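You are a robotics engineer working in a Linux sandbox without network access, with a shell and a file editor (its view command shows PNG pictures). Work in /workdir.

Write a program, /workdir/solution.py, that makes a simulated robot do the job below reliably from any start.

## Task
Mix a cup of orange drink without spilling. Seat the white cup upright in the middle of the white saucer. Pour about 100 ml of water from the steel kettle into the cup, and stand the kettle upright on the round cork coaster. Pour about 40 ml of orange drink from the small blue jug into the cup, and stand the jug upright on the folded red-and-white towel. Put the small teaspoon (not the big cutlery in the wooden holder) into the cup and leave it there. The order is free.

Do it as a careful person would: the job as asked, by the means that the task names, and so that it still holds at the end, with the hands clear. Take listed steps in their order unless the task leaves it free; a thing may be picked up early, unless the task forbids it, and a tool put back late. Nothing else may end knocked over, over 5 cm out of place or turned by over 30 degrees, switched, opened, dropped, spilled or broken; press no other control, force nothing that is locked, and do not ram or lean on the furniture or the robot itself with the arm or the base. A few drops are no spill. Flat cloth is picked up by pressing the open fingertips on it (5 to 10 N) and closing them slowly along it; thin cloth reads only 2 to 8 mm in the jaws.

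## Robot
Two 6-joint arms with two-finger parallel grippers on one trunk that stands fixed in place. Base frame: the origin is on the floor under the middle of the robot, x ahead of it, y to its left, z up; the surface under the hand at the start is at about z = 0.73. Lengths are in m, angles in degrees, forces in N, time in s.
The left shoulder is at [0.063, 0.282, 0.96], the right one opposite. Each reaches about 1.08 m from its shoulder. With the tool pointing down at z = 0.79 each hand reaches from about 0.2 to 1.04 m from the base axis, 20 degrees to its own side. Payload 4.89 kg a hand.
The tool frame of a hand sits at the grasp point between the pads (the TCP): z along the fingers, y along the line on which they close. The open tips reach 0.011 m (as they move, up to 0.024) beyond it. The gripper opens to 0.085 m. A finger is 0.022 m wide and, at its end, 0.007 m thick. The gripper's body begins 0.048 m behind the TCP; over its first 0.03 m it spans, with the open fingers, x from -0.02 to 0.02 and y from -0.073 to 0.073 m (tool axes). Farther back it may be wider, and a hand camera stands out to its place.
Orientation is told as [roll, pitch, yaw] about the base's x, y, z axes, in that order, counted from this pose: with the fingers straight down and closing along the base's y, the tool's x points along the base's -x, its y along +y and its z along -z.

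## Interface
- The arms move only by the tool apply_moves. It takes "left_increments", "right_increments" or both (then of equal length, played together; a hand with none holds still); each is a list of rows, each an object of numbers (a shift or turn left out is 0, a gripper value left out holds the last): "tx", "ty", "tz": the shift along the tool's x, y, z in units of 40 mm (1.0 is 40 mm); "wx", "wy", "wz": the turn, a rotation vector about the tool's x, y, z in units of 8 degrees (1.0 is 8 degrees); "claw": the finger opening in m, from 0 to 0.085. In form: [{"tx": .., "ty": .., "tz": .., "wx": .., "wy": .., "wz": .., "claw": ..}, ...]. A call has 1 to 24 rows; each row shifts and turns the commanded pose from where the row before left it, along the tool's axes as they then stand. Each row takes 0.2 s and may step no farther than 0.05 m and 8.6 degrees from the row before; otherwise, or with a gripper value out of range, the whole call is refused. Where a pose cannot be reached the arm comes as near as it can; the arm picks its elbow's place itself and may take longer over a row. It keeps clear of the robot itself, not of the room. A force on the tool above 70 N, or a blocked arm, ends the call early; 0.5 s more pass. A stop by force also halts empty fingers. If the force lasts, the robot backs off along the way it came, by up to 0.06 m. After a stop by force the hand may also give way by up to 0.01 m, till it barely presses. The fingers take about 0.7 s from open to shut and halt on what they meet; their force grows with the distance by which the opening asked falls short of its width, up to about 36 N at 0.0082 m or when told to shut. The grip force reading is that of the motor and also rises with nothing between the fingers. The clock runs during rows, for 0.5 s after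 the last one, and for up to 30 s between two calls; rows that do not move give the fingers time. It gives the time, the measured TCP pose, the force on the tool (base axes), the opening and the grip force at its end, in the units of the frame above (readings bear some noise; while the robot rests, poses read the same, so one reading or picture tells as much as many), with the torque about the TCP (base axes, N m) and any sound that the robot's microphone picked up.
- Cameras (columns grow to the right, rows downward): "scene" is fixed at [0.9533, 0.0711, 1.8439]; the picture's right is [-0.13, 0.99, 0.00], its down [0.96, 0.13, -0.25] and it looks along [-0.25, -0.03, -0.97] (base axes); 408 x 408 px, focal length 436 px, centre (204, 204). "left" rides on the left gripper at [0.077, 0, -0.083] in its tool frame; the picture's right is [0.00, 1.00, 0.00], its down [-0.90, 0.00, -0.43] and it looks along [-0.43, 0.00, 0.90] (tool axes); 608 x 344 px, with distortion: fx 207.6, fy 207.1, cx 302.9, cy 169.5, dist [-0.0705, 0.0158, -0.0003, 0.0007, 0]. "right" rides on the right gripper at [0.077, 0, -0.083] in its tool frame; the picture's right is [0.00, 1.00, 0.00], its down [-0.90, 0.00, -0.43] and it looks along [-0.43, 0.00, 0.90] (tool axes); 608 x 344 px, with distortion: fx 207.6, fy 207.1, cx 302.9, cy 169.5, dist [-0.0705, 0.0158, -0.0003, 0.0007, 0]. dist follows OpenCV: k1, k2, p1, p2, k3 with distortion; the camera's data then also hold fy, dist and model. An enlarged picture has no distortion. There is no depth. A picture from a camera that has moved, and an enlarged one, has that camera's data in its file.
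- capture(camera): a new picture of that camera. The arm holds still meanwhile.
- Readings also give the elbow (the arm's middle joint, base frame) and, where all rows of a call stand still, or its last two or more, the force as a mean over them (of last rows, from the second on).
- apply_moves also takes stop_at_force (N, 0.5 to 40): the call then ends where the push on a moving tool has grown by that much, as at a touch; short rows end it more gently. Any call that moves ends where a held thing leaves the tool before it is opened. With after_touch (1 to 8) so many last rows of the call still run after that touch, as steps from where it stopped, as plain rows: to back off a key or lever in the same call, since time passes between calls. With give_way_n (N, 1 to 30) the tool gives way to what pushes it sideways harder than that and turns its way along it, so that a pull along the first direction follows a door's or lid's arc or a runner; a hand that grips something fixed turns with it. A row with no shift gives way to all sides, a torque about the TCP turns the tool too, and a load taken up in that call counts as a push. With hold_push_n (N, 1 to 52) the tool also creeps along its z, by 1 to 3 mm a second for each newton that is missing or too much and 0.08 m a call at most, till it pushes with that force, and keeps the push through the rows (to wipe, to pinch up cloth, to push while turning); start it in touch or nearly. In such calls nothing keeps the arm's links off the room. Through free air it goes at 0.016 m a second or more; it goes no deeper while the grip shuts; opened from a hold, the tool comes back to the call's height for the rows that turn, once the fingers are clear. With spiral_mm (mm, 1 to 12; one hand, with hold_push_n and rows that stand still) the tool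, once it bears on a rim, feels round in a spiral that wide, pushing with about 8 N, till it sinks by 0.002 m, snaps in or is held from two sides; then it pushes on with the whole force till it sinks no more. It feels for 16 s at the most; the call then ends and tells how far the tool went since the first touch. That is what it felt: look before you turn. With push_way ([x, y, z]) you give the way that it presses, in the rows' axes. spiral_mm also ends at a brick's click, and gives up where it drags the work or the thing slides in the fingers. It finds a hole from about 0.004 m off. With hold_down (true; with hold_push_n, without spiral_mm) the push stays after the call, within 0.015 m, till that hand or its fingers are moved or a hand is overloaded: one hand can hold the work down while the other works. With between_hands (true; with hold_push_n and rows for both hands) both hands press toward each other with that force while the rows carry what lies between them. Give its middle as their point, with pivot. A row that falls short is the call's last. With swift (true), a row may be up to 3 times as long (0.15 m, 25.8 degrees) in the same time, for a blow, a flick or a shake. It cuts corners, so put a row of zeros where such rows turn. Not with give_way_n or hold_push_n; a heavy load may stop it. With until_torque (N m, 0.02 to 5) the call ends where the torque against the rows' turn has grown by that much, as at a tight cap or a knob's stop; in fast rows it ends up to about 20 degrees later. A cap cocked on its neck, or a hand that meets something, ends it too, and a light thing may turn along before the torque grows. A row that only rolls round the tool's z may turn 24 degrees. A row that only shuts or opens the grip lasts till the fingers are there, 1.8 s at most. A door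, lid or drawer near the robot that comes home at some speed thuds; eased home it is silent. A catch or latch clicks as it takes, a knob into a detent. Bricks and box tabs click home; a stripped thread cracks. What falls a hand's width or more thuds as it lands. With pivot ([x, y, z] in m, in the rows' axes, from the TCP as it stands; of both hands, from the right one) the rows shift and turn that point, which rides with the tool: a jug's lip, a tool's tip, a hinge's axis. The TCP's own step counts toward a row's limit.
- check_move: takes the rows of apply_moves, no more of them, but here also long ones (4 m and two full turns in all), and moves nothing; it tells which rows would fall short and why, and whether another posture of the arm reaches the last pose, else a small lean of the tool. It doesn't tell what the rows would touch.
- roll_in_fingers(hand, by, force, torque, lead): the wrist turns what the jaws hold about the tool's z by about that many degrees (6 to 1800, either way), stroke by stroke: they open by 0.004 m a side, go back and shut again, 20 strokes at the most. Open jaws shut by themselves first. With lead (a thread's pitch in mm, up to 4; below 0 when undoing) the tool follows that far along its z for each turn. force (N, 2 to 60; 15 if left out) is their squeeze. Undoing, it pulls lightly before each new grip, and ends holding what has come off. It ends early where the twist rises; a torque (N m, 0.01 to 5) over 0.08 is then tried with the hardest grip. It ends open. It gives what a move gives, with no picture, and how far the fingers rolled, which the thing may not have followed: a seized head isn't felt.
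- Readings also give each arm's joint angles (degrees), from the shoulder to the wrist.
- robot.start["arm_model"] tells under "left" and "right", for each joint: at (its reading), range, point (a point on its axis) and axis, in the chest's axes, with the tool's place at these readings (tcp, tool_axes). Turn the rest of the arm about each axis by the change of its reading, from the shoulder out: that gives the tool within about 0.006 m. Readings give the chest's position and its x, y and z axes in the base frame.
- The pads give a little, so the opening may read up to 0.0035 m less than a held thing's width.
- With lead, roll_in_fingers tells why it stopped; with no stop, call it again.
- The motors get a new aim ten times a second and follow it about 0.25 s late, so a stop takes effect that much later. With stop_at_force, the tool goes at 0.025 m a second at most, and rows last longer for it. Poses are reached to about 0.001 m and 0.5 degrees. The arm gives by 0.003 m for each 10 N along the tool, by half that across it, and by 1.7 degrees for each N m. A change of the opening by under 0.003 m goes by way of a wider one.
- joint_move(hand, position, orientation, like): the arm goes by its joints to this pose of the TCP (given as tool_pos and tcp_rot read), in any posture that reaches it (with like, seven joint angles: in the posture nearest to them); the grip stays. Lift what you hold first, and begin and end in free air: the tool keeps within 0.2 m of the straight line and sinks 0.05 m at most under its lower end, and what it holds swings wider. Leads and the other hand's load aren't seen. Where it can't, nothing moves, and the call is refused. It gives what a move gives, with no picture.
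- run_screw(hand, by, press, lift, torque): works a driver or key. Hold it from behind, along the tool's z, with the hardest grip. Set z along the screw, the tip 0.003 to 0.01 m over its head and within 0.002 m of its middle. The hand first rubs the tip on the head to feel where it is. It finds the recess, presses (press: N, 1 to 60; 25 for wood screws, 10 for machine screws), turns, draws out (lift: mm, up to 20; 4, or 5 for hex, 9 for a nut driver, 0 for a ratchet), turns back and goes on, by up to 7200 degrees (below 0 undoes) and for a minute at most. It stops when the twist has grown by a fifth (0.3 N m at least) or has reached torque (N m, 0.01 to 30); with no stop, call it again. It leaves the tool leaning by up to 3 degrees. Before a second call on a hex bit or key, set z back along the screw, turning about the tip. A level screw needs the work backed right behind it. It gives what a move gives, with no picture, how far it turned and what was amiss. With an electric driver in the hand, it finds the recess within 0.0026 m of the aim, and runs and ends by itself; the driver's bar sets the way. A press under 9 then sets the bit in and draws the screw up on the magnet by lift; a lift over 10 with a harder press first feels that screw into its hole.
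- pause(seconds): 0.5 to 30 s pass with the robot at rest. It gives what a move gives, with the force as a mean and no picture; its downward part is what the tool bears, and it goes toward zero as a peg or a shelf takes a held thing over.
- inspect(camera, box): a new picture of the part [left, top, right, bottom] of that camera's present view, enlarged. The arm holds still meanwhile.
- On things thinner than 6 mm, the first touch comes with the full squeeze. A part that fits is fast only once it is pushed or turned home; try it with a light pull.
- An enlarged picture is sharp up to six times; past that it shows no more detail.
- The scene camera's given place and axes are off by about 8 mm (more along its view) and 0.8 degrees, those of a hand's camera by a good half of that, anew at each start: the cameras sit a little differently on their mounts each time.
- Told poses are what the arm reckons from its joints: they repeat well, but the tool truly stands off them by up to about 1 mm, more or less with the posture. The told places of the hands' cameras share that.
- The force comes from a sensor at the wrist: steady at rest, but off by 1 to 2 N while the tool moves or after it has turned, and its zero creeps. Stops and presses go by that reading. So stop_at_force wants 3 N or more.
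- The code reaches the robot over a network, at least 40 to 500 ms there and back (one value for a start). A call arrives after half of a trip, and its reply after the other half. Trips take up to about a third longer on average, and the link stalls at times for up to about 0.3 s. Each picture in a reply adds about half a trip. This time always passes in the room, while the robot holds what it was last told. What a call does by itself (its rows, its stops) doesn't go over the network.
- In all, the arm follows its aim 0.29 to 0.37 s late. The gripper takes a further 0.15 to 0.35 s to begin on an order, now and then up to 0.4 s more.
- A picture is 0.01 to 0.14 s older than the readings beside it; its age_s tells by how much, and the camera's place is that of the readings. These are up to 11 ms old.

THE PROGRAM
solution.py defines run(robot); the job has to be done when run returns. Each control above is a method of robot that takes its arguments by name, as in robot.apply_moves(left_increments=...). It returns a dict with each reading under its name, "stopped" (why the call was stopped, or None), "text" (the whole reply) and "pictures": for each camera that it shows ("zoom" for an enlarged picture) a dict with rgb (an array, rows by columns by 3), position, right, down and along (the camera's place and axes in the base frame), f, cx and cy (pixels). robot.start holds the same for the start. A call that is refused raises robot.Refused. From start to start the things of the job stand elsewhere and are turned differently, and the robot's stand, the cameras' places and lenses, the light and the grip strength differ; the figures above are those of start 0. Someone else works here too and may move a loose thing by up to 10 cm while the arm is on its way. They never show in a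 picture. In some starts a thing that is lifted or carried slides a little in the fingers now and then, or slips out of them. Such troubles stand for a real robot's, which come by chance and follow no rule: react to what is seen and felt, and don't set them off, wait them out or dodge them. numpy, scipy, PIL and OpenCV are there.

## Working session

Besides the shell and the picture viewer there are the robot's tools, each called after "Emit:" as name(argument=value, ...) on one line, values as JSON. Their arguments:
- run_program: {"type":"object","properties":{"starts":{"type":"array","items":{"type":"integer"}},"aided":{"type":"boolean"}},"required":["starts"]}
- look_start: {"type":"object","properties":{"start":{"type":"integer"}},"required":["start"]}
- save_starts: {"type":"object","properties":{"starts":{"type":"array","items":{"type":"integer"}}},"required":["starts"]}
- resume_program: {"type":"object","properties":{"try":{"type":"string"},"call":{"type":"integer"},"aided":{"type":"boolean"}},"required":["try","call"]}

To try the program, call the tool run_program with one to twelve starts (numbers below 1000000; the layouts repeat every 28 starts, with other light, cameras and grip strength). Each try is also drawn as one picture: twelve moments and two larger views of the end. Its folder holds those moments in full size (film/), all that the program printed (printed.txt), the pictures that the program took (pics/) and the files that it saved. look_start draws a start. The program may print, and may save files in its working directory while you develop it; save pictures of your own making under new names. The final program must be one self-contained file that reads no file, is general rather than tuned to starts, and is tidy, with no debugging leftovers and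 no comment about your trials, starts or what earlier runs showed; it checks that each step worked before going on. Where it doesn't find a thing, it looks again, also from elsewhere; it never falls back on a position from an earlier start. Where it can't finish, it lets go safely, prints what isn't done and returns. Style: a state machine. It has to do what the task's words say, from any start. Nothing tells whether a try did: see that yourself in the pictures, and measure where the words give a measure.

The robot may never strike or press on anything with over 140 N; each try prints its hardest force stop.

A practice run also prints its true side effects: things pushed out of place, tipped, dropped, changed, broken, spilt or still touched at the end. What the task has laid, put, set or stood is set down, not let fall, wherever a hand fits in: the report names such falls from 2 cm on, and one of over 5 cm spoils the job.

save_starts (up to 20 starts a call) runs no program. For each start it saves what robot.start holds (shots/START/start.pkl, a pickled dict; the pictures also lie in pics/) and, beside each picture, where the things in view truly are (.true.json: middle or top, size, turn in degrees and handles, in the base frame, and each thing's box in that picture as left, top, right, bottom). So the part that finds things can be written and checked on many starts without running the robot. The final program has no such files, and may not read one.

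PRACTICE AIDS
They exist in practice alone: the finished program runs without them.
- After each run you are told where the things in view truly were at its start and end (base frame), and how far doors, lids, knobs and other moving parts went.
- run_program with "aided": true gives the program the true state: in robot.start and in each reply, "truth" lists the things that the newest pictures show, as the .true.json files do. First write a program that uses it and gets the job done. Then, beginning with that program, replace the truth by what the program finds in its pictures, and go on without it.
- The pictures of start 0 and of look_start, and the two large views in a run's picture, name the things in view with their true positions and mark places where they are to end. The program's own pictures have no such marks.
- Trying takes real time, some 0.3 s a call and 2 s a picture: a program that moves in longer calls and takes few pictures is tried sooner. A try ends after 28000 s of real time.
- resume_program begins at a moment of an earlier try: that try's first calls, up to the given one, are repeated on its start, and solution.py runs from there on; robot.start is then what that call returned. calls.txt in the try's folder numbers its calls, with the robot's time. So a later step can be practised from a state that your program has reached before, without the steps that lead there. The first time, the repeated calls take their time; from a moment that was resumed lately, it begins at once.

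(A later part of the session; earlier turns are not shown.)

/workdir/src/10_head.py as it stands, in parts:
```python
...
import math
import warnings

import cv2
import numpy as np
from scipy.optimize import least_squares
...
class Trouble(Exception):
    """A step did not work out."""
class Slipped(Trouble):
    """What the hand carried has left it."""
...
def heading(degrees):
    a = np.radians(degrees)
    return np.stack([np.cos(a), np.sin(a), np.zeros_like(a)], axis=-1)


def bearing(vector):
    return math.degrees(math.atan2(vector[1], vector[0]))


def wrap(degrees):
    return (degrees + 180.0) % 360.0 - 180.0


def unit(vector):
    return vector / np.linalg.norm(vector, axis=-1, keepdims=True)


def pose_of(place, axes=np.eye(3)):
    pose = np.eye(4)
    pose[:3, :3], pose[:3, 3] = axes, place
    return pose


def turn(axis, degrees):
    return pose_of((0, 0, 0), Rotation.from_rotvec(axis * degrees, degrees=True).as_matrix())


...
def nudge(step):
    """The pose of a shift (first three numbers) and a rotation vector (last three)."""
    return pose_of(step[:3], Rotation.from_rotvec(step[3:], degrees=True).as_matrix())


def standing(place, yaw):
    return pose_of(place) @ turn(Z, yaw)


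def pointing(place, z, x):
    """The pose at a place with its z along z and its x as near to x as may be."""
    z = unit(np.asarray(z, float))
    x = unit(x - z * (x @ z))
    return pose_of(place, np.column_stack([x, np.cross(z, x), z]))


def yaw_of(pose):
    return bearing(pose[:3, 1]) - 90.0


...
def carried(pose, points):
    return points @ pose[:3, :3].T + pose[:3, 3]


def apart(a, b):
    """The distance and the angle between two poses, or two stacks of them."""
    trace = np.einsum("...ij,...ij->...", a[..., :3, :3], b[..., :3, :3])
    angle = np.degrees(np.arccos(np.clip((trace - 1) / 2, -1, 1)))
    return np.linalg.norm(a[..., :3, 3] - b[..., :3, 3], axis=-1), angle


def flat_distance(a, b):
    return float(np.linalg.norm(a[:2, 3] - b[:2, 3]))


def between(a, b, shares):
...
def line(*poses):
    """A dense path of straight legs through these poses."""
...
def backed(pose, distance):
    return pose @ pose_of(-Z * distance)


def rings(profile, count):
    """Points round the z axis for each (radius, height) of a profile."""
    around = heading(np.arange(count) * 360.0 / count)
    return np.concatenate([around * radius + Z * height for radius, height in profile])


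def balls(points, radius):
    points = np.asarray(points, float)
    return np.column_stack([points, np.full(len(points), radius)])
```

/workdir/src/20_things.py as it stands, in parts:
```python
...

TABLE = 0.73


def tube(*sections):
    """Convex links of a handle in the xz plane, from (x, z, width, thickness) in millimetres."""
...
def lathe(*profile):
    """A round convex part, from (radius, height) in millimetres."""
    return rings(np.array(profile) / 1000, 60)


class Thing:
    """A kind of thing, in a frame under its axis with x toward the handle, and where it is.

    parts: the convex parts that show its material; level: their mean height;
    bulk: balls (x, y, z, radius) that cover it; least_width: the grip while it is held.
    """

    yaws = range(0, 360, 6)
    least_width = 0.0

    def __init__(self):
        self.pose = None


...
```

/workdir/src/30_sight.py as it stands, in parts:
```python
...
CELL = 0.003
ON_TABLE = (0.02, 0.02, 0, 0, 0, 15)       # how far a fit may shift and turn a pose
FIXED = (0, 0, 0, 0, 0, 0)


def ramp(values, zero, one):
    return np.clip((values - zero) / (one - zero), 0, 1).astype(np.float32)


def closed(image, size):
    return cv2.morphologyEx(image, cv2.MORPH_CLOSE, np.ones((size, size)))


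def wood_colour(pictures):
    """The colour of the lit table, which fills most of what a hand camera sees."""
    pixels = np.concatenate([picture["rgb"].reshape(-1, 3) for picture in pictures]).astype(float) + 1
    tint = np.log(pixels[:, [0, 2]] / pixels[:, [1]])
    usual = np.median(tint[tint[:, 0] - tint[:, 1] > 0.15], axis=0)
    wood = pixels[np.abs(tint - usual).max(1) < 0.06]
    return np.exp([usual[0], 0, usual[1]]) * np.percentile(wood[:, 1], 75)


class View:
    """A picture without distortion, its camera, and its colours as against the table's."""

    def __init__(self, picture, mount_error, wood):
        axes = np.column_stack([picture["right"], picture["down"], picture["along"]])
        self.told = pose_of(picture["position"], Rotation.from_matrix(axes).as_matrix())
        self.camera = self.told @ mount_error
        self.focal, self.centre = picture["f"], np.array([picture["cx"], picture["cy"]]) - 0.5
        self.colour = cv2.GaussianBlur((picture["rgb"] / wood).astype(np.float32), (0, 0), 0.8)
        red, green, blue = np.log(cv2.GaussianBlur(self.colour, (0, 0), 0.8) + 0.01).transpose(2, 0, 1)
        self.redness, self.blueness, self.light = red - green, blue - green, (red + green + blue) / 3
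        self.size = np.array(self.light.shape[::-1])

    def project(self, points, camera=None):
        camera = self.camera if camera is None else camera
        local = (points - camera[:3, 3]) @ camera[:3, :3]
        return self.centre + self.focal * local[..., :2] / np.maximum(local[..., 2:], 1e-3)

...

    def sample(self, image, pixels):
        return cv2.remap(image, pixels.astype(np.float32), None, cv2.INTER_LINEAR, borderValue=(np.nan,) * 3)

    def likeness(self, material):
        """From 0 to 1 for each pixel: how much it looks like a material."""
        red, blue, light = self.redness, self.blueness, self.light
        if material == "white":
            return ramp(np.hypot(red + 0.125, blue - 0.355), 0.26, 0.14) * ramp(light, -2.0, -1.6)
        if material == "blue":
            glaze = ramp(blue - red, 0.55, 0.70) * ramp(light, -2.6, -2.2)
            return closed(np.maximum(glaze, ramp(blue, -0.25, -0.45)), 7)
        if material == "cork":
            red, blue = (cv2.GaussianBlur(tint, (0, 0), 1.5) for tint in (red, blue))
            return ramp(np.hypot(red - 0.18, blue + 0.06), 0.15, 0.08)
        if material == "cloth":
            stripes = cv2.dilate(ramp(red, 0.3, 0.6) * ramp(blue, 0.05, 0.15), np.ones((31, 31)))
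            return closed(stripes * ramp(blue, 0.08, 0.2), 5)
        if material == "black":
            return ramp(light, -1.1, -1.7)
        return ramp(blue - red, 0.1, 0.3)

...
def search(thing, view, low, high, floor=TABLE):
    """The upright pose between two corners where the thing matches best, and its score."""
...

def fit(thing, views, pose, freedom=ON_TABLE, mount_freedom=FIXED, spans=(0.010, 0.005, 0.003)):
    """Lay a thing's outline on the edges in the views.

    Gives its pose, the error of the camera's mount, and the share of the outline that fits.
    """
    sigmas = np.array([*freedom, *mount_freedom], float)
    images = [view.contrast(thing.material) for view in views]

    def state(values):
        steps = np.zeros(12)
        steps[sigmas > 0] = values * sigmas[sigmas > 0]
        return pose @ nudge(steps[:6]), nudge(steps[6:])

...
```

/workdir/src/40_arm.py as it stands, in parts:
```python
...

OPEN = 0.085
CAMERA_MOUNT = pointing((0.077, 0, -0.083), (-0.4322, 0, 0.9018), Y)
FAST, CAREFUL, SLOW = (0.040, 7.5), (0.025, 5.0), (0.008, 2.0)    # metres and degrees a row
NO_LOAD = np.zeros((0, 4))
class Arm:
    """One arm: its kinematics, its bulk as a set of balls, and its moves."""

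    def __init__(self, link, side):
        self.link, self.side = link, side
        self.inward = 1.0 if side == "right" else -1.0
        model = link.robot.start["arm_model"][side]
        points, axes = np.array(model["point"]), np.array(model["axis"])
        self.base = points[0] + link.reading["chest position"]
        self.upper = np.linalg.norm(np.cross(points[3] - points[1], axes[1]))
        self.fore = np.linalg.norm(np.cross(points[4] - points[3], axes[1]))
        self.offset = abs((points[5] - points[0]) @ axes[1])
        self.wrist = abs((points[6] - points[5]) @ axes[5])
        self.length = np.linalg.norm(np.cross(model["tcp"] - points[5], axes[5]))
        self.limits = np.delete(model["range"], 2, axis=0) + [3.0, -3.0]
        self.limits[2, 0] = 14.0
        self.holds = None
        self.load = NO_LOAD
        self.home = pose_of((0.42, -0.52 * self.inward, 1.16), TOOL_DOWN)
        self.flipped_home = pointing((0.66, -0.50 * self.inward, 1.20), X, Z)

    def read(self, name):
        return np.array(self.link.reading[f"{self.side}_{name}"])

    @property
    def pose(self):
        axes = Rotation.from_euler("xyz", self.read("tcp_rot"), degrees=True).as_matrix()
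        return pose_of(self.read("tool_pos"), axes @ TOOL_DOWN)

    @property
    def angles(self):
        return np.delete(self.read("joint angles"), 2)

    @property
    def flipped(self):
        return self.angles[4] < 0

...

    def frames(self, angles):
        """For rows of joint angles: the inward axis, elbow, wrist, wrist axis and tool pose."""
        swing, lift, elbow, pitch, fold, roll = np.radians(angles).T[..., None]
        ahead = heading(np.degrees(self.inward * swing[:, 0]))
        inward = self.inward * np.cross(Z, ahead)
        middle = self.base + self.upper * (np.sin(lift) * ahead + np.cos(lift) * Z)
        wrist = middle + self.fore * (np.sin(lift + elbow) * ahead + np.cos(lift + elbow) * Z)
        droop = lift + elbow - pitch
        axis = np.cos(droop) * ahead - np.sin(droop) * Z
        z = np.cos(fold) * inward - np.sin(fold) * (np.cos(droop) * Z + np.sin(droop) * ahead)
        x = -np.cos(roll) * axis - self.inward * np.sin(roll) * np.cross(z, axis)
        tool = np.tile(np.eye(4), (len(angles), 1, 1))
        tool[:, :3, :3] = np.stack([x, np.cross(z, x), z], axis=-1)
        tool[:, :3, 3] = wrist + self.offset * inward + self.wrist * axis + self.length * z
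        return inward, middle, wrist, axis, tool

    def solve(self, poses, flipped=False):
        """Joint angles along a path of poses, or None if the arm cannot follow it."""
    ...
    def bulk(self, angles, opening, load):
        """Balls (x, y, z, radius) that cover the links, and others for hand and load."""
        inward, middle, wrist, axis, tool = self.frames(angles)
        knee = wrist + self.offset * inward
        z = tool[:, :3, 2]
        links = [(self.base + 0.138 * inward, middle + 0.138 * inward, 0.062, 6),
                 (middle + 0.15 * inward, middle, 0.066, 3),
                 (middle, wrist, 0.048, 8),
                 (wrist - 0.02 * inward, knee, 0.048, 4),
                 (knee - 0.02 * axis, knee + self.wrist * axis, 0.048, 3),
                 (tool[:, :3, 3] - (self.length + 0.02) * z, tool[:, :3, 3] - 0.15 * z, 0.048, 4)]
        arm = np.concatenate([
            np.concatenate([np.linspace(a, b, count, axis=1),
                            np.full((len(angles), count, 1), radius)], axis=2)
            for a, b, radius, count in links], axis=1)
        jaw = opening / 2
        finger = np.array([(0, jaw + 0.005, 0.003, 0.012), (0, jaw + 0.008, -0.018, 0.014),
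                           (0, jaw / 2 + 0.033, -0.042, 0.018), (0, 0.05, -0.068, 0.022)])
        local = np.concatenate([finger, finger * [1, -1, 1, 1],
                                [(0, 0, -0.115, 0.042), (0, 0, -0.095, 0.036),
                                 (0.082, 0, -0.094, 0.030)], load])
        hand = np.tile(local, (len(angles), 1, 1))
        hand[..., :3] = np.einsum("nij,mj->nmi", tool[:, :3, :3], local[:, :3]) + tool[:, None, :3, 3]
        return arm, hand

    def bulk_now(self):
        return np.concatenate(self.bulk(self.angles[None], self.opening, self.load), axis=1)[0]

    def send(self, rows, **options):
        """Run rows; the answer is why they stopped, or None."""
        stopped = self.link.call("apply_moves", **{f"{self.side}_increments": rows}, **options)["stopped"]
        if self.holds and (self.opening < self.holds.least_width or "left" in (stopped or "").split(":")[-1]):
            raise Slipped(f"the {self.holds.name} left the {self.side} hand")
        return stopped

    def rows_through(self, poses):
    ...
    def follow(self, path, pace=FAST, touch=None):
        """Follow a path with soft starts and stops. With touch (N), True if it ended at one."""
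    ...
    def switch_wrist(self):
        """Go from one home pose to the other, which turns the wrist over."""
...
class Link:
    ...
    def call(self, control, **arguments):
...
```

View /workdir/my/m.png

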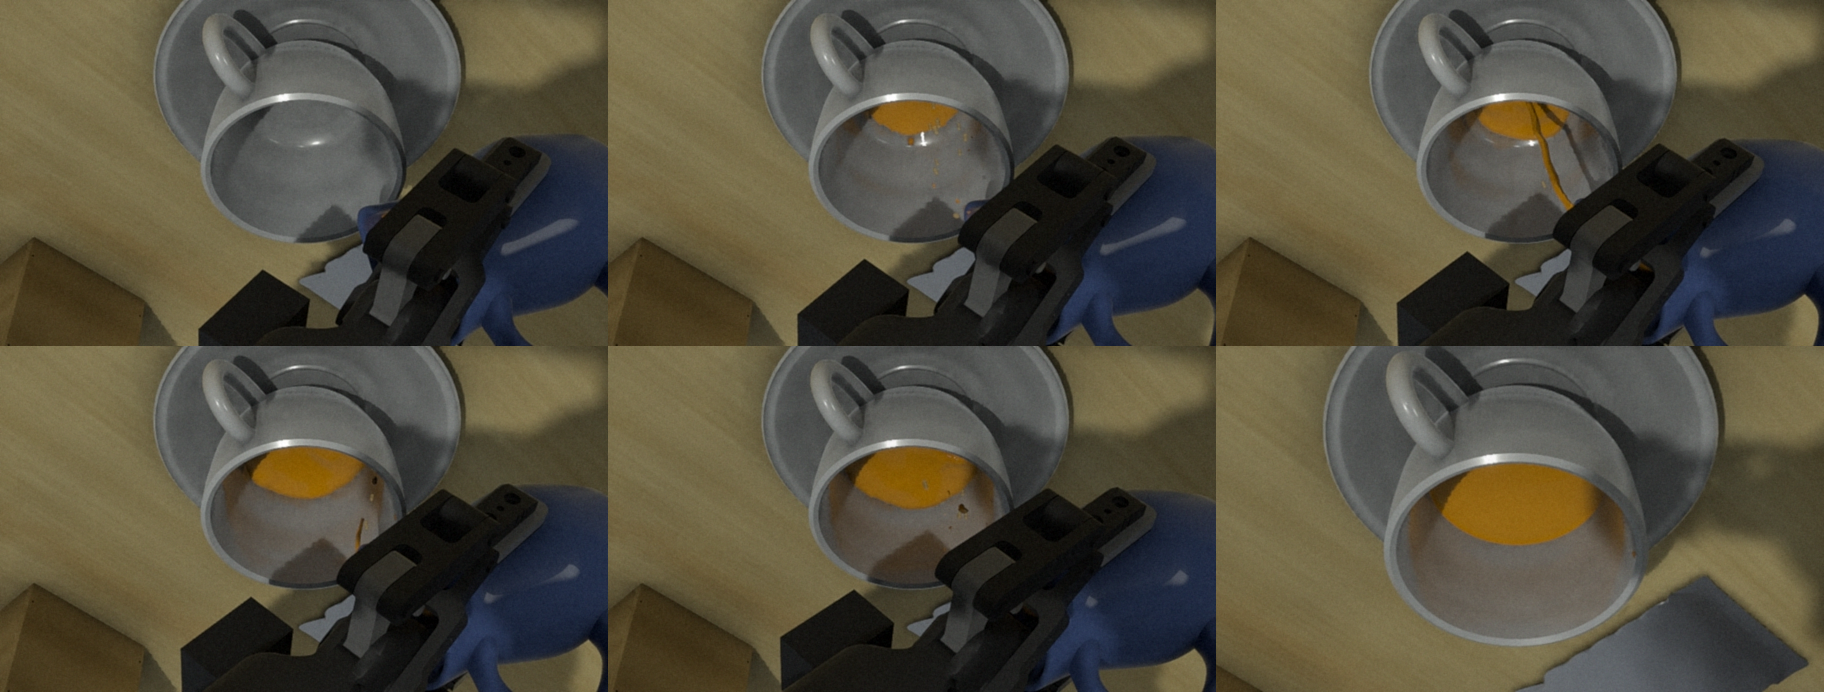

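```bash
cd /workdir && python3 - <<'E'
s=open('src/20_things.py').read()
i=s.index('class Thing')
s=s[:i]+'''def block(half, bottom, top):
    return np.array(list(itertools.product((-half, half), (-half, half), (bottom, top)))) / 1000


class Grasp(NamedTuple):
    """A tool pose in a thing's frame, and how the hand comes to it."""
    pose: np.ndarray
    opening: float
    standoff: float
    flipped: bool = False


class Thing:
    """A kind of thing, in a frame under its axis with x toward its handle, and where it is.

    parts: the convex parts that show its material, at about the height level;
    columns: upright cylinders (x, radius, top) that cover it where it stands;
    bulk: balls that cover it in a hand; widths: what the grip reads when it holds it;
    seat: the height at which it bears another thing; weight: in newtons.
    """

    yaws = range(0, 360, 6)

    def __init__(self):
        self.pose = None
        self.held = False


class Cup(Thing):
    name, material, level, weight, widths = "cup", "white", 0.062, 2.0, (0.0025, 0.014)
    parts = [lathe((46.4, 63), (45, 64))] + tube(
        (44, 54, 7.5, 7), (56, 58, 7.5, 7), (68, 53, 7.5, 7), (72, 44, 7.5, 7), (67, 30, 7.5, 7))
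    columns = [(0, 0.047, 0.064), (0.06, 0.016, 0.062)]
    bulk = np.concatenate([balls(rings([(0.028, 0.046), (0.016, 0.018)], 6), 0.02), [(0.06, 0, 0.042, 0.018)]])
    inside = np.array([(23, 5.5), (30.5, 11), (35.5, 20), (38.4, 30), (40, 40), (41.2, 50), (42.3, 63)]) / 1000

    def grasps(self):
        """Pinches of the wall, along its slope."""
        return [Grasp(pointing(0.043 * heading(azimuth) + 0.054 * Z, -Z - 0.12 * heading(azimuth),
                               heading(azimuth + side)), 0.035, 0.06)
                for azimuth in range(60, 301, 30) for side in (90, -90)]


class Saucer(Thing):
    name, material, level, yaws, seat = "saucer", "white", 0.019, (0,), 0.005
    parts = [lathe((35, 0), (73.3, 19), (72, 20.5))]
    columns = [(0, 0.074, 0.022)]


class Coaster(Thing):
    name, material, level, yaws, seat = "coaster", "cork", 0.006, (0,), 0.006
    parts = [lathe((50, 0), (50, 6))]
    columns = [(0, 0.05, 0.006)]


class Towel(Thing):
    name, material, level, yaws, seat = "towel", "cloth", 0.014, range(0, 90, 6), 0.016
    parts = [block(77, 10, 14)]
    columns = [(0, 0.105, 0.017)]


class Holder(Thing):
    name, material, level, yaws = "cutlery holder", "timber", 0.05, range(0, 90, 10)
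    parts = [block(42, 0, 92)]
    columns = [(0, 0.075, 0.16)]


class Jug(Thing):
    name, material, level, weight, widths = "jug", "blue", 0.08, 4.0, (0.055, 0.078)
    parts = [lathe((33, 18), (37, 35), (36, 55), (29.5, 80)),
             np.concatenate([lathe((29.5, 80), (31.7, 99)), [(-0.038, 0.003, 0.1), (-0.038, -0.003, 0.1)]])
             ] + tube((31, 83, 13, 7), (46, 89, 13, 7), (61, 86, 13, 7), (71, 75, 13, 7),
                      (72.5, 64, 13, 7), (67.5, 49, 13, 7), (55, 35, 13, 7), (39, 27, 13, 7))
    columns = [(0, 0.039, 0.1), (0.058, 0.018, 0.095)]
    bulk = np.concatenate([balls(rings([(0.019, 0.012), (0.02, 0.088)], 6), 0.013),
                           [(0, 0, 0.04, 0.038), (0.055, 0, 0.07, 0.022), (0.05, 0, 0.04, 0.016)]])
    lip = np.array([-0.039, 0, 0.1])
    dry_tilt, last_tilt, tilt_step, ml_a_degree, watch_angle = 34, 86, 3.0, 4.5, 90

    def grasps(self):
        """From above, across the belly, with the camera over the handle."""
        return [Grasp(pointing(0.065 * Z, -Z - lean * X, X), OPEN, 0.085) for lean in (0.32, 0)]


class Kettle(Thing):
    name, material, level, weight, widths = "kettle", "black", 0.19, 12.0, (0.018, 0.048)
    parts = [lathe((49.5, 195), (33, 199))] + tube(
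        (52, 188, 48, 31), (83, 188, 42, 32), (117, 182, 38, 26), (137, 170, 36, 24),
        (145, 152, 33, 25), (147, 114, 31, 26), (143, 79, 31, 27), (131, 52, 31, 28), (110, 35, 31, 30))
    columns = [(0, 0.088, 0.1), (-0.008, 0.074, 0.205), (0.095, 0.028, 0.205), (0.137, 0.025, 0.195)]
    bulk = np.concatenate([
        balls(rings([(0.074, 0.014)], 14), 0.015), balls(rings([(0.052, 0.05)], 8), 0.034),
        [(0, 0, 0.1, 0.078), (0, 0, 0.148, 0.062), (0.09, 0, 0.185, 0.026), (0.135, 0, 0.168, 0.022),
         (0.147, 0, 0.12, 0.02), (0.142, 0, 0.075, 0.02), (0.118, 0, 0.042, 0.022)]])
    lip = np.array([-0.079, 0, 0.187])
    dry_tilt, last_tilt, tilt_step, ml_a_degree, watch_angle = 42, 88, 1.5, 18.0, 50

    def grasps(self):
        """Level from the side, one finger through the handle: a pinch cannot hold it upright."""
        return [Grasp(pointing((0.147, 0.022, 0.145), Y, Z), 0.06, 0.09, flipped=True)]

    def pinches(self):
        """Across the top of the handle, behind the switch, the most upright first."""
        options = []
        for lean, roll, side in itertools.product((0, 20, -15, 40, -30, 60), (0, 12, -12, 24, -24, 36, -36), (1, -1)):
            axes = turn(Y, lean) @ turn(X, roll) @ pointing((0, 0, 0), -Z, side * X)
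            bar = pose_of((0.134, 0, 0.173) if lean >= 0 else (0.125, 0, 0.178))
            options.append((abs(roll) + abs(lean) / 3, Grasp(backed(bar @ axes, 0.004), 0.075, 0.07)))
        return [grasp for _, grasp in sorted(options, key=lambda option: option[0])]


class Spoon(Thing):
    """Its x runs toward the bowl."""
    name, material, level, weight, widths = "teaspoon", "steel", 0.008, 0.2, (0.002, 0.014)
    parts = [lathe((7, 2), (14.5, 11)) * [1.6, 1, 1] + X * 0.047] + tube(
        (-70, 2, 8.5, 2), (-45, 4, 8, 2), (15, 13, 4.5, 2), (25, 12, 5, 2))
    columns = [(0.047, 0.024, 0.014), (0.01, 0.014, 0.014), (-0.02, 0.014, 0.01), (-0.055, 0.016, 0.006)]
    bulk = balls([(0.055, 0, 0.008), (0.035, 0, 0.008), (0, 0, 0.01)], 0.014)
    tip = np.array([0.07, 0, 0.009])

    def grasps(self):
        """From above, near the end of the handle."""
        return [Grasp(pointing((-0.042, 0, 0.025), -Z, side * X), 0.028, 0.08) for side in (1, -1)]
'''
s=s.replace("TABLE = 0.73\n","TABLE = 0.73\nOPEN = 0.085\n")
open('src/20_things.py','w').write(s)

s=open('src/10_head.py').read()
s=s.replace("import warnings\n","import warnings\nfrom collections import Counter\nfrom typing import NamedTuple\n")
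s+='''

def ball_gaps(a, b):
    """For each ball of a (in any array), the gap to the nearest of the list of balls b."""
    squares = (a[..., :3] ** 2).sum(-1)[..., None] + (b[:, :3] ** 2).sum(-1) - 2 * a[..., :3] @ b[:, :3].T
    return (np.sqrt(np.maximum(squares, 0)) - b[:, 3]).min(-1) - a[..., 3]


def carried_balls(pose, spheres):
    return np.column_stack([carried(pose, spheres[:, :3]), spheres[:, 3]])
'''
open('src/10_head.py','w').write(s)

s=open('src/30_sight.py').read()
s=s.replace('''ON_TABLE = (0.02, 0.02, 0, 0, 0, 15)       # how far a fit may shift and turn a pose
FIXED = (0, 0, 0, 0, 0, 0)
''','''FIXED = (0, 0, 0, 0, 0, 0)                  # how far a fit may shift and turn a pose
ON_TABLE = (0.02, 0.02, 0, 0, 0, 15)
IN_HAND = (0.003, 0.003, 0.003, 4, 4, 4)
ON_MOUNT = (0.003, 0.003, 0.007, 0.35, 0.35, 0.35)
''')
i=s.index('def wood_colour'); j=s.index('class View')
s=s[:i]+'''def wood_colour(picture):
    """The colour of the lit table, which fills most of the picture."""
    pixels = picture["rgb"].reshape(-1, 3) + 1.0
    tint = np.log(pixels[:, [0, 2]] / pixels[:, [1]])
    wood = tint[:, 0] - tint[:, 1] >= np.percentile(tint[:, 0] - tint[:, 1], 40)
    for _ in range(3):
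        usual = np.median(tint[wood], axis=0)
        wood = np.abs(tint - usual).max(1) < 0.08
    return np.exp([usual[0], 0, usual[1]]) * np.percentile(pixels[wood, 1], 75)


'''+s[j:]
s=s.replace('''        self.size = np.array(self.light.shape[::-1])
''','''        self.hidden = np.zeros(self.light.shape, np.uint8)

    def hide(self, spheres):
        """Leave out of account what these balls cover."""
        ahead = (spheres[:, :3] - self.camera[:3, 3]) @ self.camera[:3, 2] > spheres[:, 3] + 0.03
        for *centre, radius in spheres[ahead]:
            facing = pointing(centre, centre - self.camera[:3, 3], self.camera[:3, 0])
            self.hide_hull(carried(facing, rings([(radius, 0)], 12)))

    def hide_hull(self, points):
        pixels = np.clip(self.project(points), -5000, 5000).astype(np.int32)
        cv2.fillConvexPoly(self.hidden, cv2.convexHull(pixels), 1)
''')
s=s.replace('''    def sample(self, image, pixels):
        return''','''    def sample(self, image, pixels):
        """An image's values at a grid of pixels; NaN where they are hidden or off the picture."""
        image = np.where(self.hidden, np.float32(np.nan), image)
        return''').replace("borderValue=(np.nan,) * 3","borderValue=np.nan")
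s=s.replace('''        if material == "black":
            return ramp(light, -1.1, -1.7)''','''        if material == "timber":
            return closed(ramp(np.hypot(red - 0.125, blue + 0.3), 0.19, 0.12), 7)
        if material == "black":
            return ramp(light, -1.1, -1.7)''')
s=s.replace("mount_freedom=FIXED, spans=(0.010, 0.005, 0.003)):","mount_freedom=FIXED, pivot=(0, 0, 0),\n        spans=(0.010, 0.005, 0.003)):")
s=s.replace("return pose @ nudge(steps[:6]), nudge(steps[6:])","return pose @ pose_of(pivot) @ nudge(steps[:6]) @ pose_of(np.negative(pivot)), nudge(steps[6:])")
s+='''

def far_edge(view):
    """The x at which the table ends and the wall begins, or None."""
    xs, ys = np.arange(0.8, 1.5, CELL), np.arange(-0.3, 0.5, 0.01)
    plane = np.stack([*np.meshgrid(xs, ys), np.full((len(ys), len(xs)), TABLE)], axis=-1)
    wood = view.sample(ramp(view.blueness, 0.25, 0.15), view.project(plane))
    drop = np.nan_to_num(wood[:, :-6] - wood[:, 6:]).mean(0)
    return xs[drop.argmax() + 3] if drop.max() > 0.2 else None


def fit_rim(view, pose, span):
    """The upright cup pose, within span, whose rim lies on the edges; and how well it does."""
    around = heading(np.arange(0, 360, 5.0))
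    bands = around * np.array([0.0415, 0.0431, 0.0455, 0.0471])[:, None, None] + 0.0633 * Z
    place = pose[:3, 3]
    for reach, step in ((span, 0.0012), (0.0012, 0.0003)):
        steps = np.arange(-reach, reach + step / 2, step)
        places = place + np.array([(x, y, 0) for x in steps for y in steps])
        light = view.sample(view.light, view.project(places[:, None] + bands.reshape(-1, 3)))
        light = light.reshape(len(places), 2, 2, -1)
        scores = np.nan_to_num(np.minimum(np.abs(light[:, :, 0] - light[:, :, 1]) / 0.1, 1), nan=0.3).mean((1, 2))
        place = places[scores.argmax()]
    return pose_of(place, pose[:3, :3]), float(scores.max())


def in_plain_sight(eye, points):
    """For points inside the cup, and an eye, in its frame: whether the rim lets it see them."""
    crossing = points + (eye - points) * (0.064 - points[..., 2:]) / (eye[2] - points[..., 2:])
    return np.hypot(crossing[..., 0], crossing[..., 1]) < 0.040


def liquid_volume(view, pose):
    """Millilitres in the cup, from the height at which orange meets its white wall."""
    heights = np.arange(Cup.inside[0, 1], 0.06, 0.0002)
    radii = np.interp(heights, Cup.inside[:, 1], Cup.inside[:, 0])
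    volumes = np.cumsum(np.pi * radii ** 2) * 0.0002 * 1e6
    around = heading(np.arange(0, 360, 3.0))
    shore = around * radii[:, None, None] + Z * heights[:, None, None]
    wet, dry = shore - 0.0012 * around, shore + 0.0012 * around
    eye = carried(np.linalg.inv(pose), view.camera[:3, 3])
    tint = view.colour[..., 0] - view.colour[..., 2]
    wet_tint, dry_tint = (view.sample(tint, view.project(carried(pose, side))) for side in (wet, dry))
    seen = in_plain_sight(eye, wet) & (around @ unit(eye * [1, 1, 0]) < -0.3) & np.isfinite(wet_tint + dry_tint)
    drops = np.array([np.median(row[ok]) if ok.sum() >= 8 else 0.0 for row, ok in zip(wet_tint - dry_tint, seen)])
    if drops.max() < 0.05:
        return 0.0
    crest = np.maximum(drops - 0.7 * drops.max(), 0) * (np.abs(heights - heights[drops.argmax()]) < 0.002)
    return float(crest @ volumes / crest.sum())
'''
open('src/30_sight.py','w').write(s)

s=open('src/40_arm.py').read()
s=s.replace("OPEN = 0.085\n","")
s=s.replace('''        self.holds = None
        self.load = NO_LOAD
''','''        self.holds = None
        self.in_hand = np.eye(4)
''')
s=s.replace('''    def frames(self''','''    @property
    def load(self):
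        return carried_balls(self.in_hand, self.holds.bulk) if self.holds else NO_LOAD

    def frames(self''')
i=s.index('        jaw = opening / 2'); j=s.index('    def bulk_now')
s=s[:i]+'''        jaw = opening / 2
        finger = np.array([(0, jaw + 0.005, 0.003, 0.012), (0, jaw + 0.008, -0.018, 0.014),
                           (0, jaw / 2 + 0.033, -0.042, 0.018), (0, 0.05, -0.068, 0.022)])
        palm = [(0, 0, -0.115, 0.042), (0, 0, -0.095, 0.036), (0.082, 0, -0.094, 0.030)]
        local = np.concatenate([palm, finger, finger * [1, -1, 1, 1], load])
        hand = np.tile(local, (len(angles), 1, 1))
        hand[..., :3] = np.einsum("nij,mj->nmi", tool[:, :3, :3], local[:, :3]) + tool[:, None, :3, 3]
        return np.concatenate([arm, hand], axis=1)

'''+s[j:]
s=s.replace('"""Balls (x, y, z, radius) that cover the links, and others for hand and load."""','"""For rows of joint angles: balls (x, y, z, radius) that cover arm, hand and load."""')
s=s.replace("return np.concatenate(self.bulk(self.angles[None], self.opening, self.load), axis=1)[0]","return self.bulk(self.angles[None], self.opening, self.load)[0]")
s=s.replace('''    def __init__(self, link, side):''','''    FOREARM_END, FINGERS, LOAD = 17, 31, 39      # where these are in the list of balls

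    def __init__(self, link, side):''')
s=s.replace('''        if self.holds and (self.opening < self.holds.least_width or "left" in (stopped or "").split(":")[-1]):
            raise Slipped(f"the {self.holds.name} left the {self.side} hand")
        return stopped
''','''        if self.holds:
            self.holds.pose = self.pose @ self.in_hand
            if self.opening < self.holds.widths[0] or "left" in (stopped or "").split(":")[-1]:
                raise Slipped(f"the {self.holds.name} left the {self.side} hand")
        return stopped

    def hold(self, thing):
        """Take a thing, where it now is, as fast in the hand."""
        self.holds, thing.held = thing, True
        self.in_hand = np.linalg.inv(self.pose) @ thing.pose

    def forget(self):
        if self.holds:
            self.holds.held, self.holds = False, None
''')
open('src/40_arm.py','w').write(s)
E
cat > src/50_room.py <<'E'

# ---------------------------------------------------------------- free ways

class Room:
    """What is known of the table, and which ways over it are free."""

    def __init__(self, arms, things):
        self.arms, self.things = arms, things
        self.floor = TABLE + 0.22       # above everything, until the things are found
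        self.wall = 1.0

    def partner(self, arm):
        return self.arms[1 - self.arms.index(arm)]

    def gaps(self, spheres, spare=()):
        """From each ball to the nearest of the wall and the standing things that are not spared."""
        gap = self.wall - spheres[..., 0]
        for thing in self.things:
            if thing.pose is not None and not thing.held and thing not in spare:
                for x, radius, top in thing.columns:
                    offset = spheres[..., :3] - carried(thing.pose, X * x)
                    out, up = np.hypot(offset[..., 0], offset[..., 1]) - radius, offset[..., 2] - top
                    gap = np.minimum(gap, np.where((out > 0) & (up > 0), np.hypot(out, up), np.maximum(out, up)))
        return gap - spheres[..., 3]

    def slack(self, arm, angles, opening, load=NO_LOAD, spare=(), other=None):
        """The room to spare at each row of joint angles. Fingers and load may touch what is spared."""
        spheres = arm.bulk(angles, opening, load)
        other = self.partner(arm).bulk_now() if other is None else other
        limbs = spheres[:, :Arm.LOAD]
        folded = [ball_gaps(row[Arm.FINGERS - 3:], row[:Arm.FOREARM_END]).min() for row in spheres]
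        return np.min([self.gaps(spheres[:, :Arm.FINGERS]).min(1) - 0.008,
                       self.gaps(spheres[:, Arm.FINGERS:], spare).min(1) - 0.008,
                       (limbs[..., 2] - limbs[..., 3]).min(1) - self.floor - 0.005,
                       ball_gaps(spheres, other).min(1) - 0.04,
                       np.array(folded) - 0.01], axis=0)

    def admits(self, arm, path, grasp, spare=()):
        """Whether an open hand can follow a path in the posture of a grasp."""
        angles = arm.solve(path, grasp.flipped)
        return angles is not None and self.slack(arm, angles, grasp.opening, spare=spare).min() >= 0

    def bears(self, arm, thing, grasp, poses, spare=(), other=None):
        """Whether an arm can take a thing through these poses, no more cramped than at the first."""
        angles = arm.solve(poses @ grasp.pose, grasp.flipped)
        if angles is None:
            return False
        load = carried_balls(np.linalg.inv(grasp.pose), thing.bulk)
        slack = self.slack(arm, angles, thing.widths[1], load, (thing, *spare), other)
        return slack.min() >= min(0.0, slack[0]) - 0.001 and slack[-1] >= -0.001

    def carry_way(self, arm, thing, grasp, start, goal, spare=()):
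        """Poses that bring a thing from start to goal level and as low as may be, or None."""
        short = wrap(yaw_of(goal) - yaw_of(start))
        aside = unit(np.cross(goal[:3, 3] - start[:3, 3] + 1e-9, Z))
        for height, swerve, spin in itertools.product(
                (0.035, 0.07, 0.125, 0.17), (0, 0.09, -0.09), (short, short - math.copysign(360, short))):
            ends = [np.append(pose[:2, 3], max(pose[2, 3], TABLE + height)) for pose in (start, goal)]
            count = 2 + int(max(flat_distance(start, goal) / 0.015, abs(spin) / 4))
            level = [standing(ends[0] + share * (ends[1] - ends[0]) + swerve * math.sin(math.pi * share) * aside,
                              yaw_of(start) + share * spin) for share in np.linspace(0, 1, count)]
            poses = np.concatenate([line(start, level[0]), level, line(level[-1], goal)])
            if self.bears(arm, thing, grasp, poses, spare):
                return poses
        return None

    def travel(self, arm, goal, flipped=False):
        """Bring an empty hand to a pose by a free way, arching over what lies between."""
        if arm.flipped != flipped:
            self.go_home(self.partner(arm))
            self.go_home(arm)
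            arm.switch_wrist()
        end = arm.solve(goal[None], flipped)
        if end is None:
            raise Trouble(f"the {arm.side} arm cannot reach that far")
        home = arm.solve((arm.flipped_home if flipped else arm.home)[None], flipped)[0]
        shares = np.linspace(0, 1, 40)[:, None]
        arch = np.sin(np.pi * shares) ** 0.7 * [0, -1, 0, -1, 0, 0]
        for stops, height in itertools.product(((), (home,)), (0, 7, 14, 24)):
            corners = [arm.angles, *stops, end[0]]
            angles = np.concatenate([a + shares * (b - a) + height * arch for a, b in zip(corners, corners[1:])])
            slack = self.slack(arm, angles, arm.opening)
            within = (angles >= arm.limits[:, 0] - 2) & (angles <= arm.limits[:, 1] + 2)
            if within.all() and slack.min() >= min(0.015, slack[0], slack[-1]) - 0.002:
                return arm.follow(arm.frames(angles)[4])
        raise Trouble(f"no free way for the {arm.side} arm")

    def go_home(self, arm):
        home = arm.flipped_home if arm.flipped else arm.home
        if apart(arm.pose, home)[0] > 0.01:
            self.travel(arm, home, arm.flipped)

    def in_sight(self, eye, points, blinds, spare):
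        """For each point: whether neither these balls nor a thing stands between it and an eye."""
        rays = np.pad(np.linspace(points, eye, 30)[1:], ((0, 0), (0, 0), (0, 1)))
        return np.minimum(self.gaps(rays, spare), ball_gaps(rays, blinds)).min(0) > 0
E
cat > src/60_eyes.py <<'E'

# ---------------------------------------------------------------- looking

SURVEY = [("left", (0.55, 0.2, TABLE), 8), ("left", (0.92, 0.2, TABLE + 0.1), 32),
          ("right", (0.55, -0.17, TABLE), 8), ("right", (0.92, -0.15, TABLE + 0.1), 32)]
WIDER_SURVEY = [("left", (0.5, 0.42, TABLE), 5), ("left", (0.8, 0.42, TABLE), 20), ("left", (0.72, 0.05, TABLE), 5),
                ("right", (0.48, -0.05, TABLE), 0), ("right", (0.75, -0.35, TABLE), 15)]
TABLE_CORNERS = np.array([(0.33, -0.48), (1.12, 0.58)])


def viewpoint(target, distance, steep, azimuth, roll=0, above=18):
    """The tool pose whose camera sees a target above the fingers; steep is off the vertical."""
    sight = heading(azimuth) * math.sin(math.radians(steep)) - Z * math.cos(math.radians(steep))
    camera = pointing(target - distance * sight, sight, heading(azimuth + 90)) @ turn(Z, roll) @ turn(X, -above)
    return camera @ np.linalg.inv(CAMERA_MOUNT)


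class Eyes:
    """Finds things with the cameras on the hands."""

    def __init__(self, link, room):
        self.link, self.room = link, room
        self.arms = {arm.side: arm for arm in room.arms}
        self.wood = {}
        self.mount_errors = {side: np.eye(4) for side in self.arms}

    def snap(self, arm, target, half):
        """An enlarged view of what lies within half of a target."""
        lens = self.link.robot.start["pictures"][arm.side]
        local = carried(np.linalg.inv(arm.pose @ CAMERA_MOUNT), target)
        corners = carried(pointing(local, local, X), rings([(half, 0)], 8))
        rays = np.clip(corners[:, :2] / np.maximum(corners[:, 2:], 0.01), -1.8, 1.8)
        bend = np.polyval([lens["dist"][1], lens["dist"][0], 1], (rays ** 2).sum(1, keepdims=True))
        pixels = np.clip(lens["f"] * rays * bend + (lens["cx"], lens["cy"]), 0, lens["rgb"].shape[1::-1])
        box = [*pixels.min(0).astype(int).tolist(), *pixels.max(0).astype(int).tolist()]
        picture = self.link.call("inspect", camera=arm.side, box=box)["pictures"]["zoom"]
        if arm.side not in self.wood:
            self.wood[arm.side] = wood_colour(picture)
        view = View(picture, self.mount_errors[arm.side], self.wood[arm.side])
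        view.hide(arm.bulk_now()[Arm.FINGERS:Arm.LOAD])
        view.hide(self.room.partner(arm).bulk_now()[:Arm.LOAD])
        return view

    def look(self, arm, target, half, distance, steep, swing=0, roll=0, above=18):
        """Go and look at a target, as nearly as the arm's reach and the room allow."""
        azimuth = bearing(target - arm.base) + swing
        for more, back, share in itertools.product((0, 8, 16, 24, 32, 40), (0, 0.06), (1, -1, 0.5, -0.5)):
            pose = viewpoint(target, distance + back, steep + more, azimuth, roll * share, above)
            angles = arm.solve(pose[None])
            if angles is not None and self.room.slack(arm, angles, arm.opening)[0] > 0.015:
                self.room.travel(arm, pose)
                return self.snap(arm, target, half)
        raise Trouble(f"the {arm.side} arm finds no place to look from")

    def match(self, thing, view, low, high, floor=TABLE):
        """The thing's best pose in a view between two corners, and how sure it is (0: not at all)."""
        hidden = view.hidden.copy()
        if isinstance(thing, Spoon):
            for other in self.room.things:
                for x, radius, top in other.columns if other.pose is not None and other is not thing else ():
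                    view.hide_hull(carried(other.pose, rings([(radius, 0), (radius, top)], 16) + X * x))
        score, pose = search(thing, view, np.maximum(low, TABLE_CORNERS[0]), np.minimum(high, TABLE_CORNERS[1]), floor)
        pose, _, share = fit(thing, [view], pose)
        view.hidden = hidden
        return pose, score * share if score > 0.4 and share > 0.42 else 0.0

    def survey(self, things):
        """Look over the whole table for these things, and farther round for any that is missed."""
        views, found = [], {}
        for stations in (SURVEY, WIDER_SURVEY):
            for side, target, steep in stations:
                self.room.go_home(self.room.partner(self.arms[side]))
                views.append(self.look(self.arms[side], np.array(target), 0.25, 0.55, steep, above=14))
            self.room.wall = min(filter(None, map(far_edge, views)), default=self.room.wall)
            for thing in things:
                pose, sure = max((self.match(thing, view, *TABLE_CORNERS) for view in views), key=lambda m: m[1])
                found[thing] = sure > 0
                if sure:
                    thing.pose = pose
            if all(found.values()):
                break
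        return [thing for thing in things if not found[thing]]

    def calibrate(self, arm, saucer):
        """Learn how a camera sits on its mount from several views of the saucer."""
        self.room.go_home(self.room.partner(arm))
        self.mount_errors[arm.side] = np.eye(4)
        centre = saucer.pose[:3, 3] + saucer.level * Z
        views = [self.look(arm, centre, 0.1, *how) for how in (
            (0.30, 10, 0, 0, 26), (0.50, 20, 0, 80, 18), (0.32, 35, 35 * arm.inward, 0, 4), (0.36, 20, 0, -50, 8))]
        pose, error, share = fit(saucer, views, saucer.pose, ON_TABLE, ON_MOUNT, spans=(0.016, 0.008, 0.004, 0.002))
        if share < 0.8:
            raise Trouble(f"the {arm.side} camera's views of the saucer disagree")
        saucer.pose, self.mount_errors[arm.side] = pose, error

    def spot(self, thing, view, span):
        """Update a thing's pose from a view, if it is within span of where it was."""
        place = thing.pose[:3, 3]
        pose, sure = self.match(thing, view, place[:2] - span, place[:2] + span, place[2])
        if sure:
            thing.pose = pose
        return sure > 0

    def locate(self, thing, arm):
        """Look closely at a thing; if it has gone, from elsewhere and then all over the table."""
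        self.room.go_home(self.room.partner(arm))
        for steep, swing in ((0, 0), (0, 0), (25, 40), (25, -40)):
            before = thing.pose
            centre = before[:3, 3] + Z * thing.level * 0.7
            view = self.look(arm, centre, 0.12 + 0.4 * thing.level, 0.33 + 0.4 * thing.level, steep, swing)
            if self.spot(thing, view, 0.13) and flat_distance(before, thing.pose) < 0.04:
                return
        self.survey([thing])
        raise Trouble(f"the {thing.name} is not where it was")

    def glance(self, thing, arm):
        """From where the arm is: update a thing's pose, and tell whether it is still there."""
        points = carried(thing.pose, np.concatenate(thing.parts))
        low, high = points.min(0), points.max(0)
        view = self.snap(arm, (low + high) / 2, 0.6 * (high - low).max() + 0.015)
        pose, _, share = fit(thing, [view], thing.pose, (0.004, 0.004, 0, 0, 0, 3))
        if share > 0.42:
            thing.pose = pose
        return share > 0.42

    def track(self, arm, view):
        """Update how a thing sits in an arm's hand from the other hand's view of it."""
        thing, pivot = arm.holds, np.linalg.inv(arm.in_hand)[:3, 3]
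        pose, _, share = fit(thing, [view], thing.pose, IN_HAND, pivot=pivot, spans=(0.016, 0.008, 0.004))
        if share > 0.42:
            thing.pose = pose
            arm.hold(thing)
        return share > 0.42

    def post(self, arm, target, busy, merit):
        """The best pose from which to watch a target, clear of the balls busy; or None."""
        options = []
        for azimuth, steep, distance in itertools.product(range(0, 360, 15), (30, 38, 46), (0.36, 0.44, 0.52)):
            pose = viewpoint(target, distance, steep, azimuth)
            angles = arm.solve(pose[None])
            if angles is not None and self.room.slack(arm, angles, arm.opening, other=busy)[0] > 0.01:
                worth = merit((pose @ CAMERA_MOUNT)[:3, 3])
                if worth > 0:
                    options.append((worth - 0.5 * distance, pose))
        return max(options, key=lambda option: option[0])[1] if options else None
E
```

```text
(no output)
```

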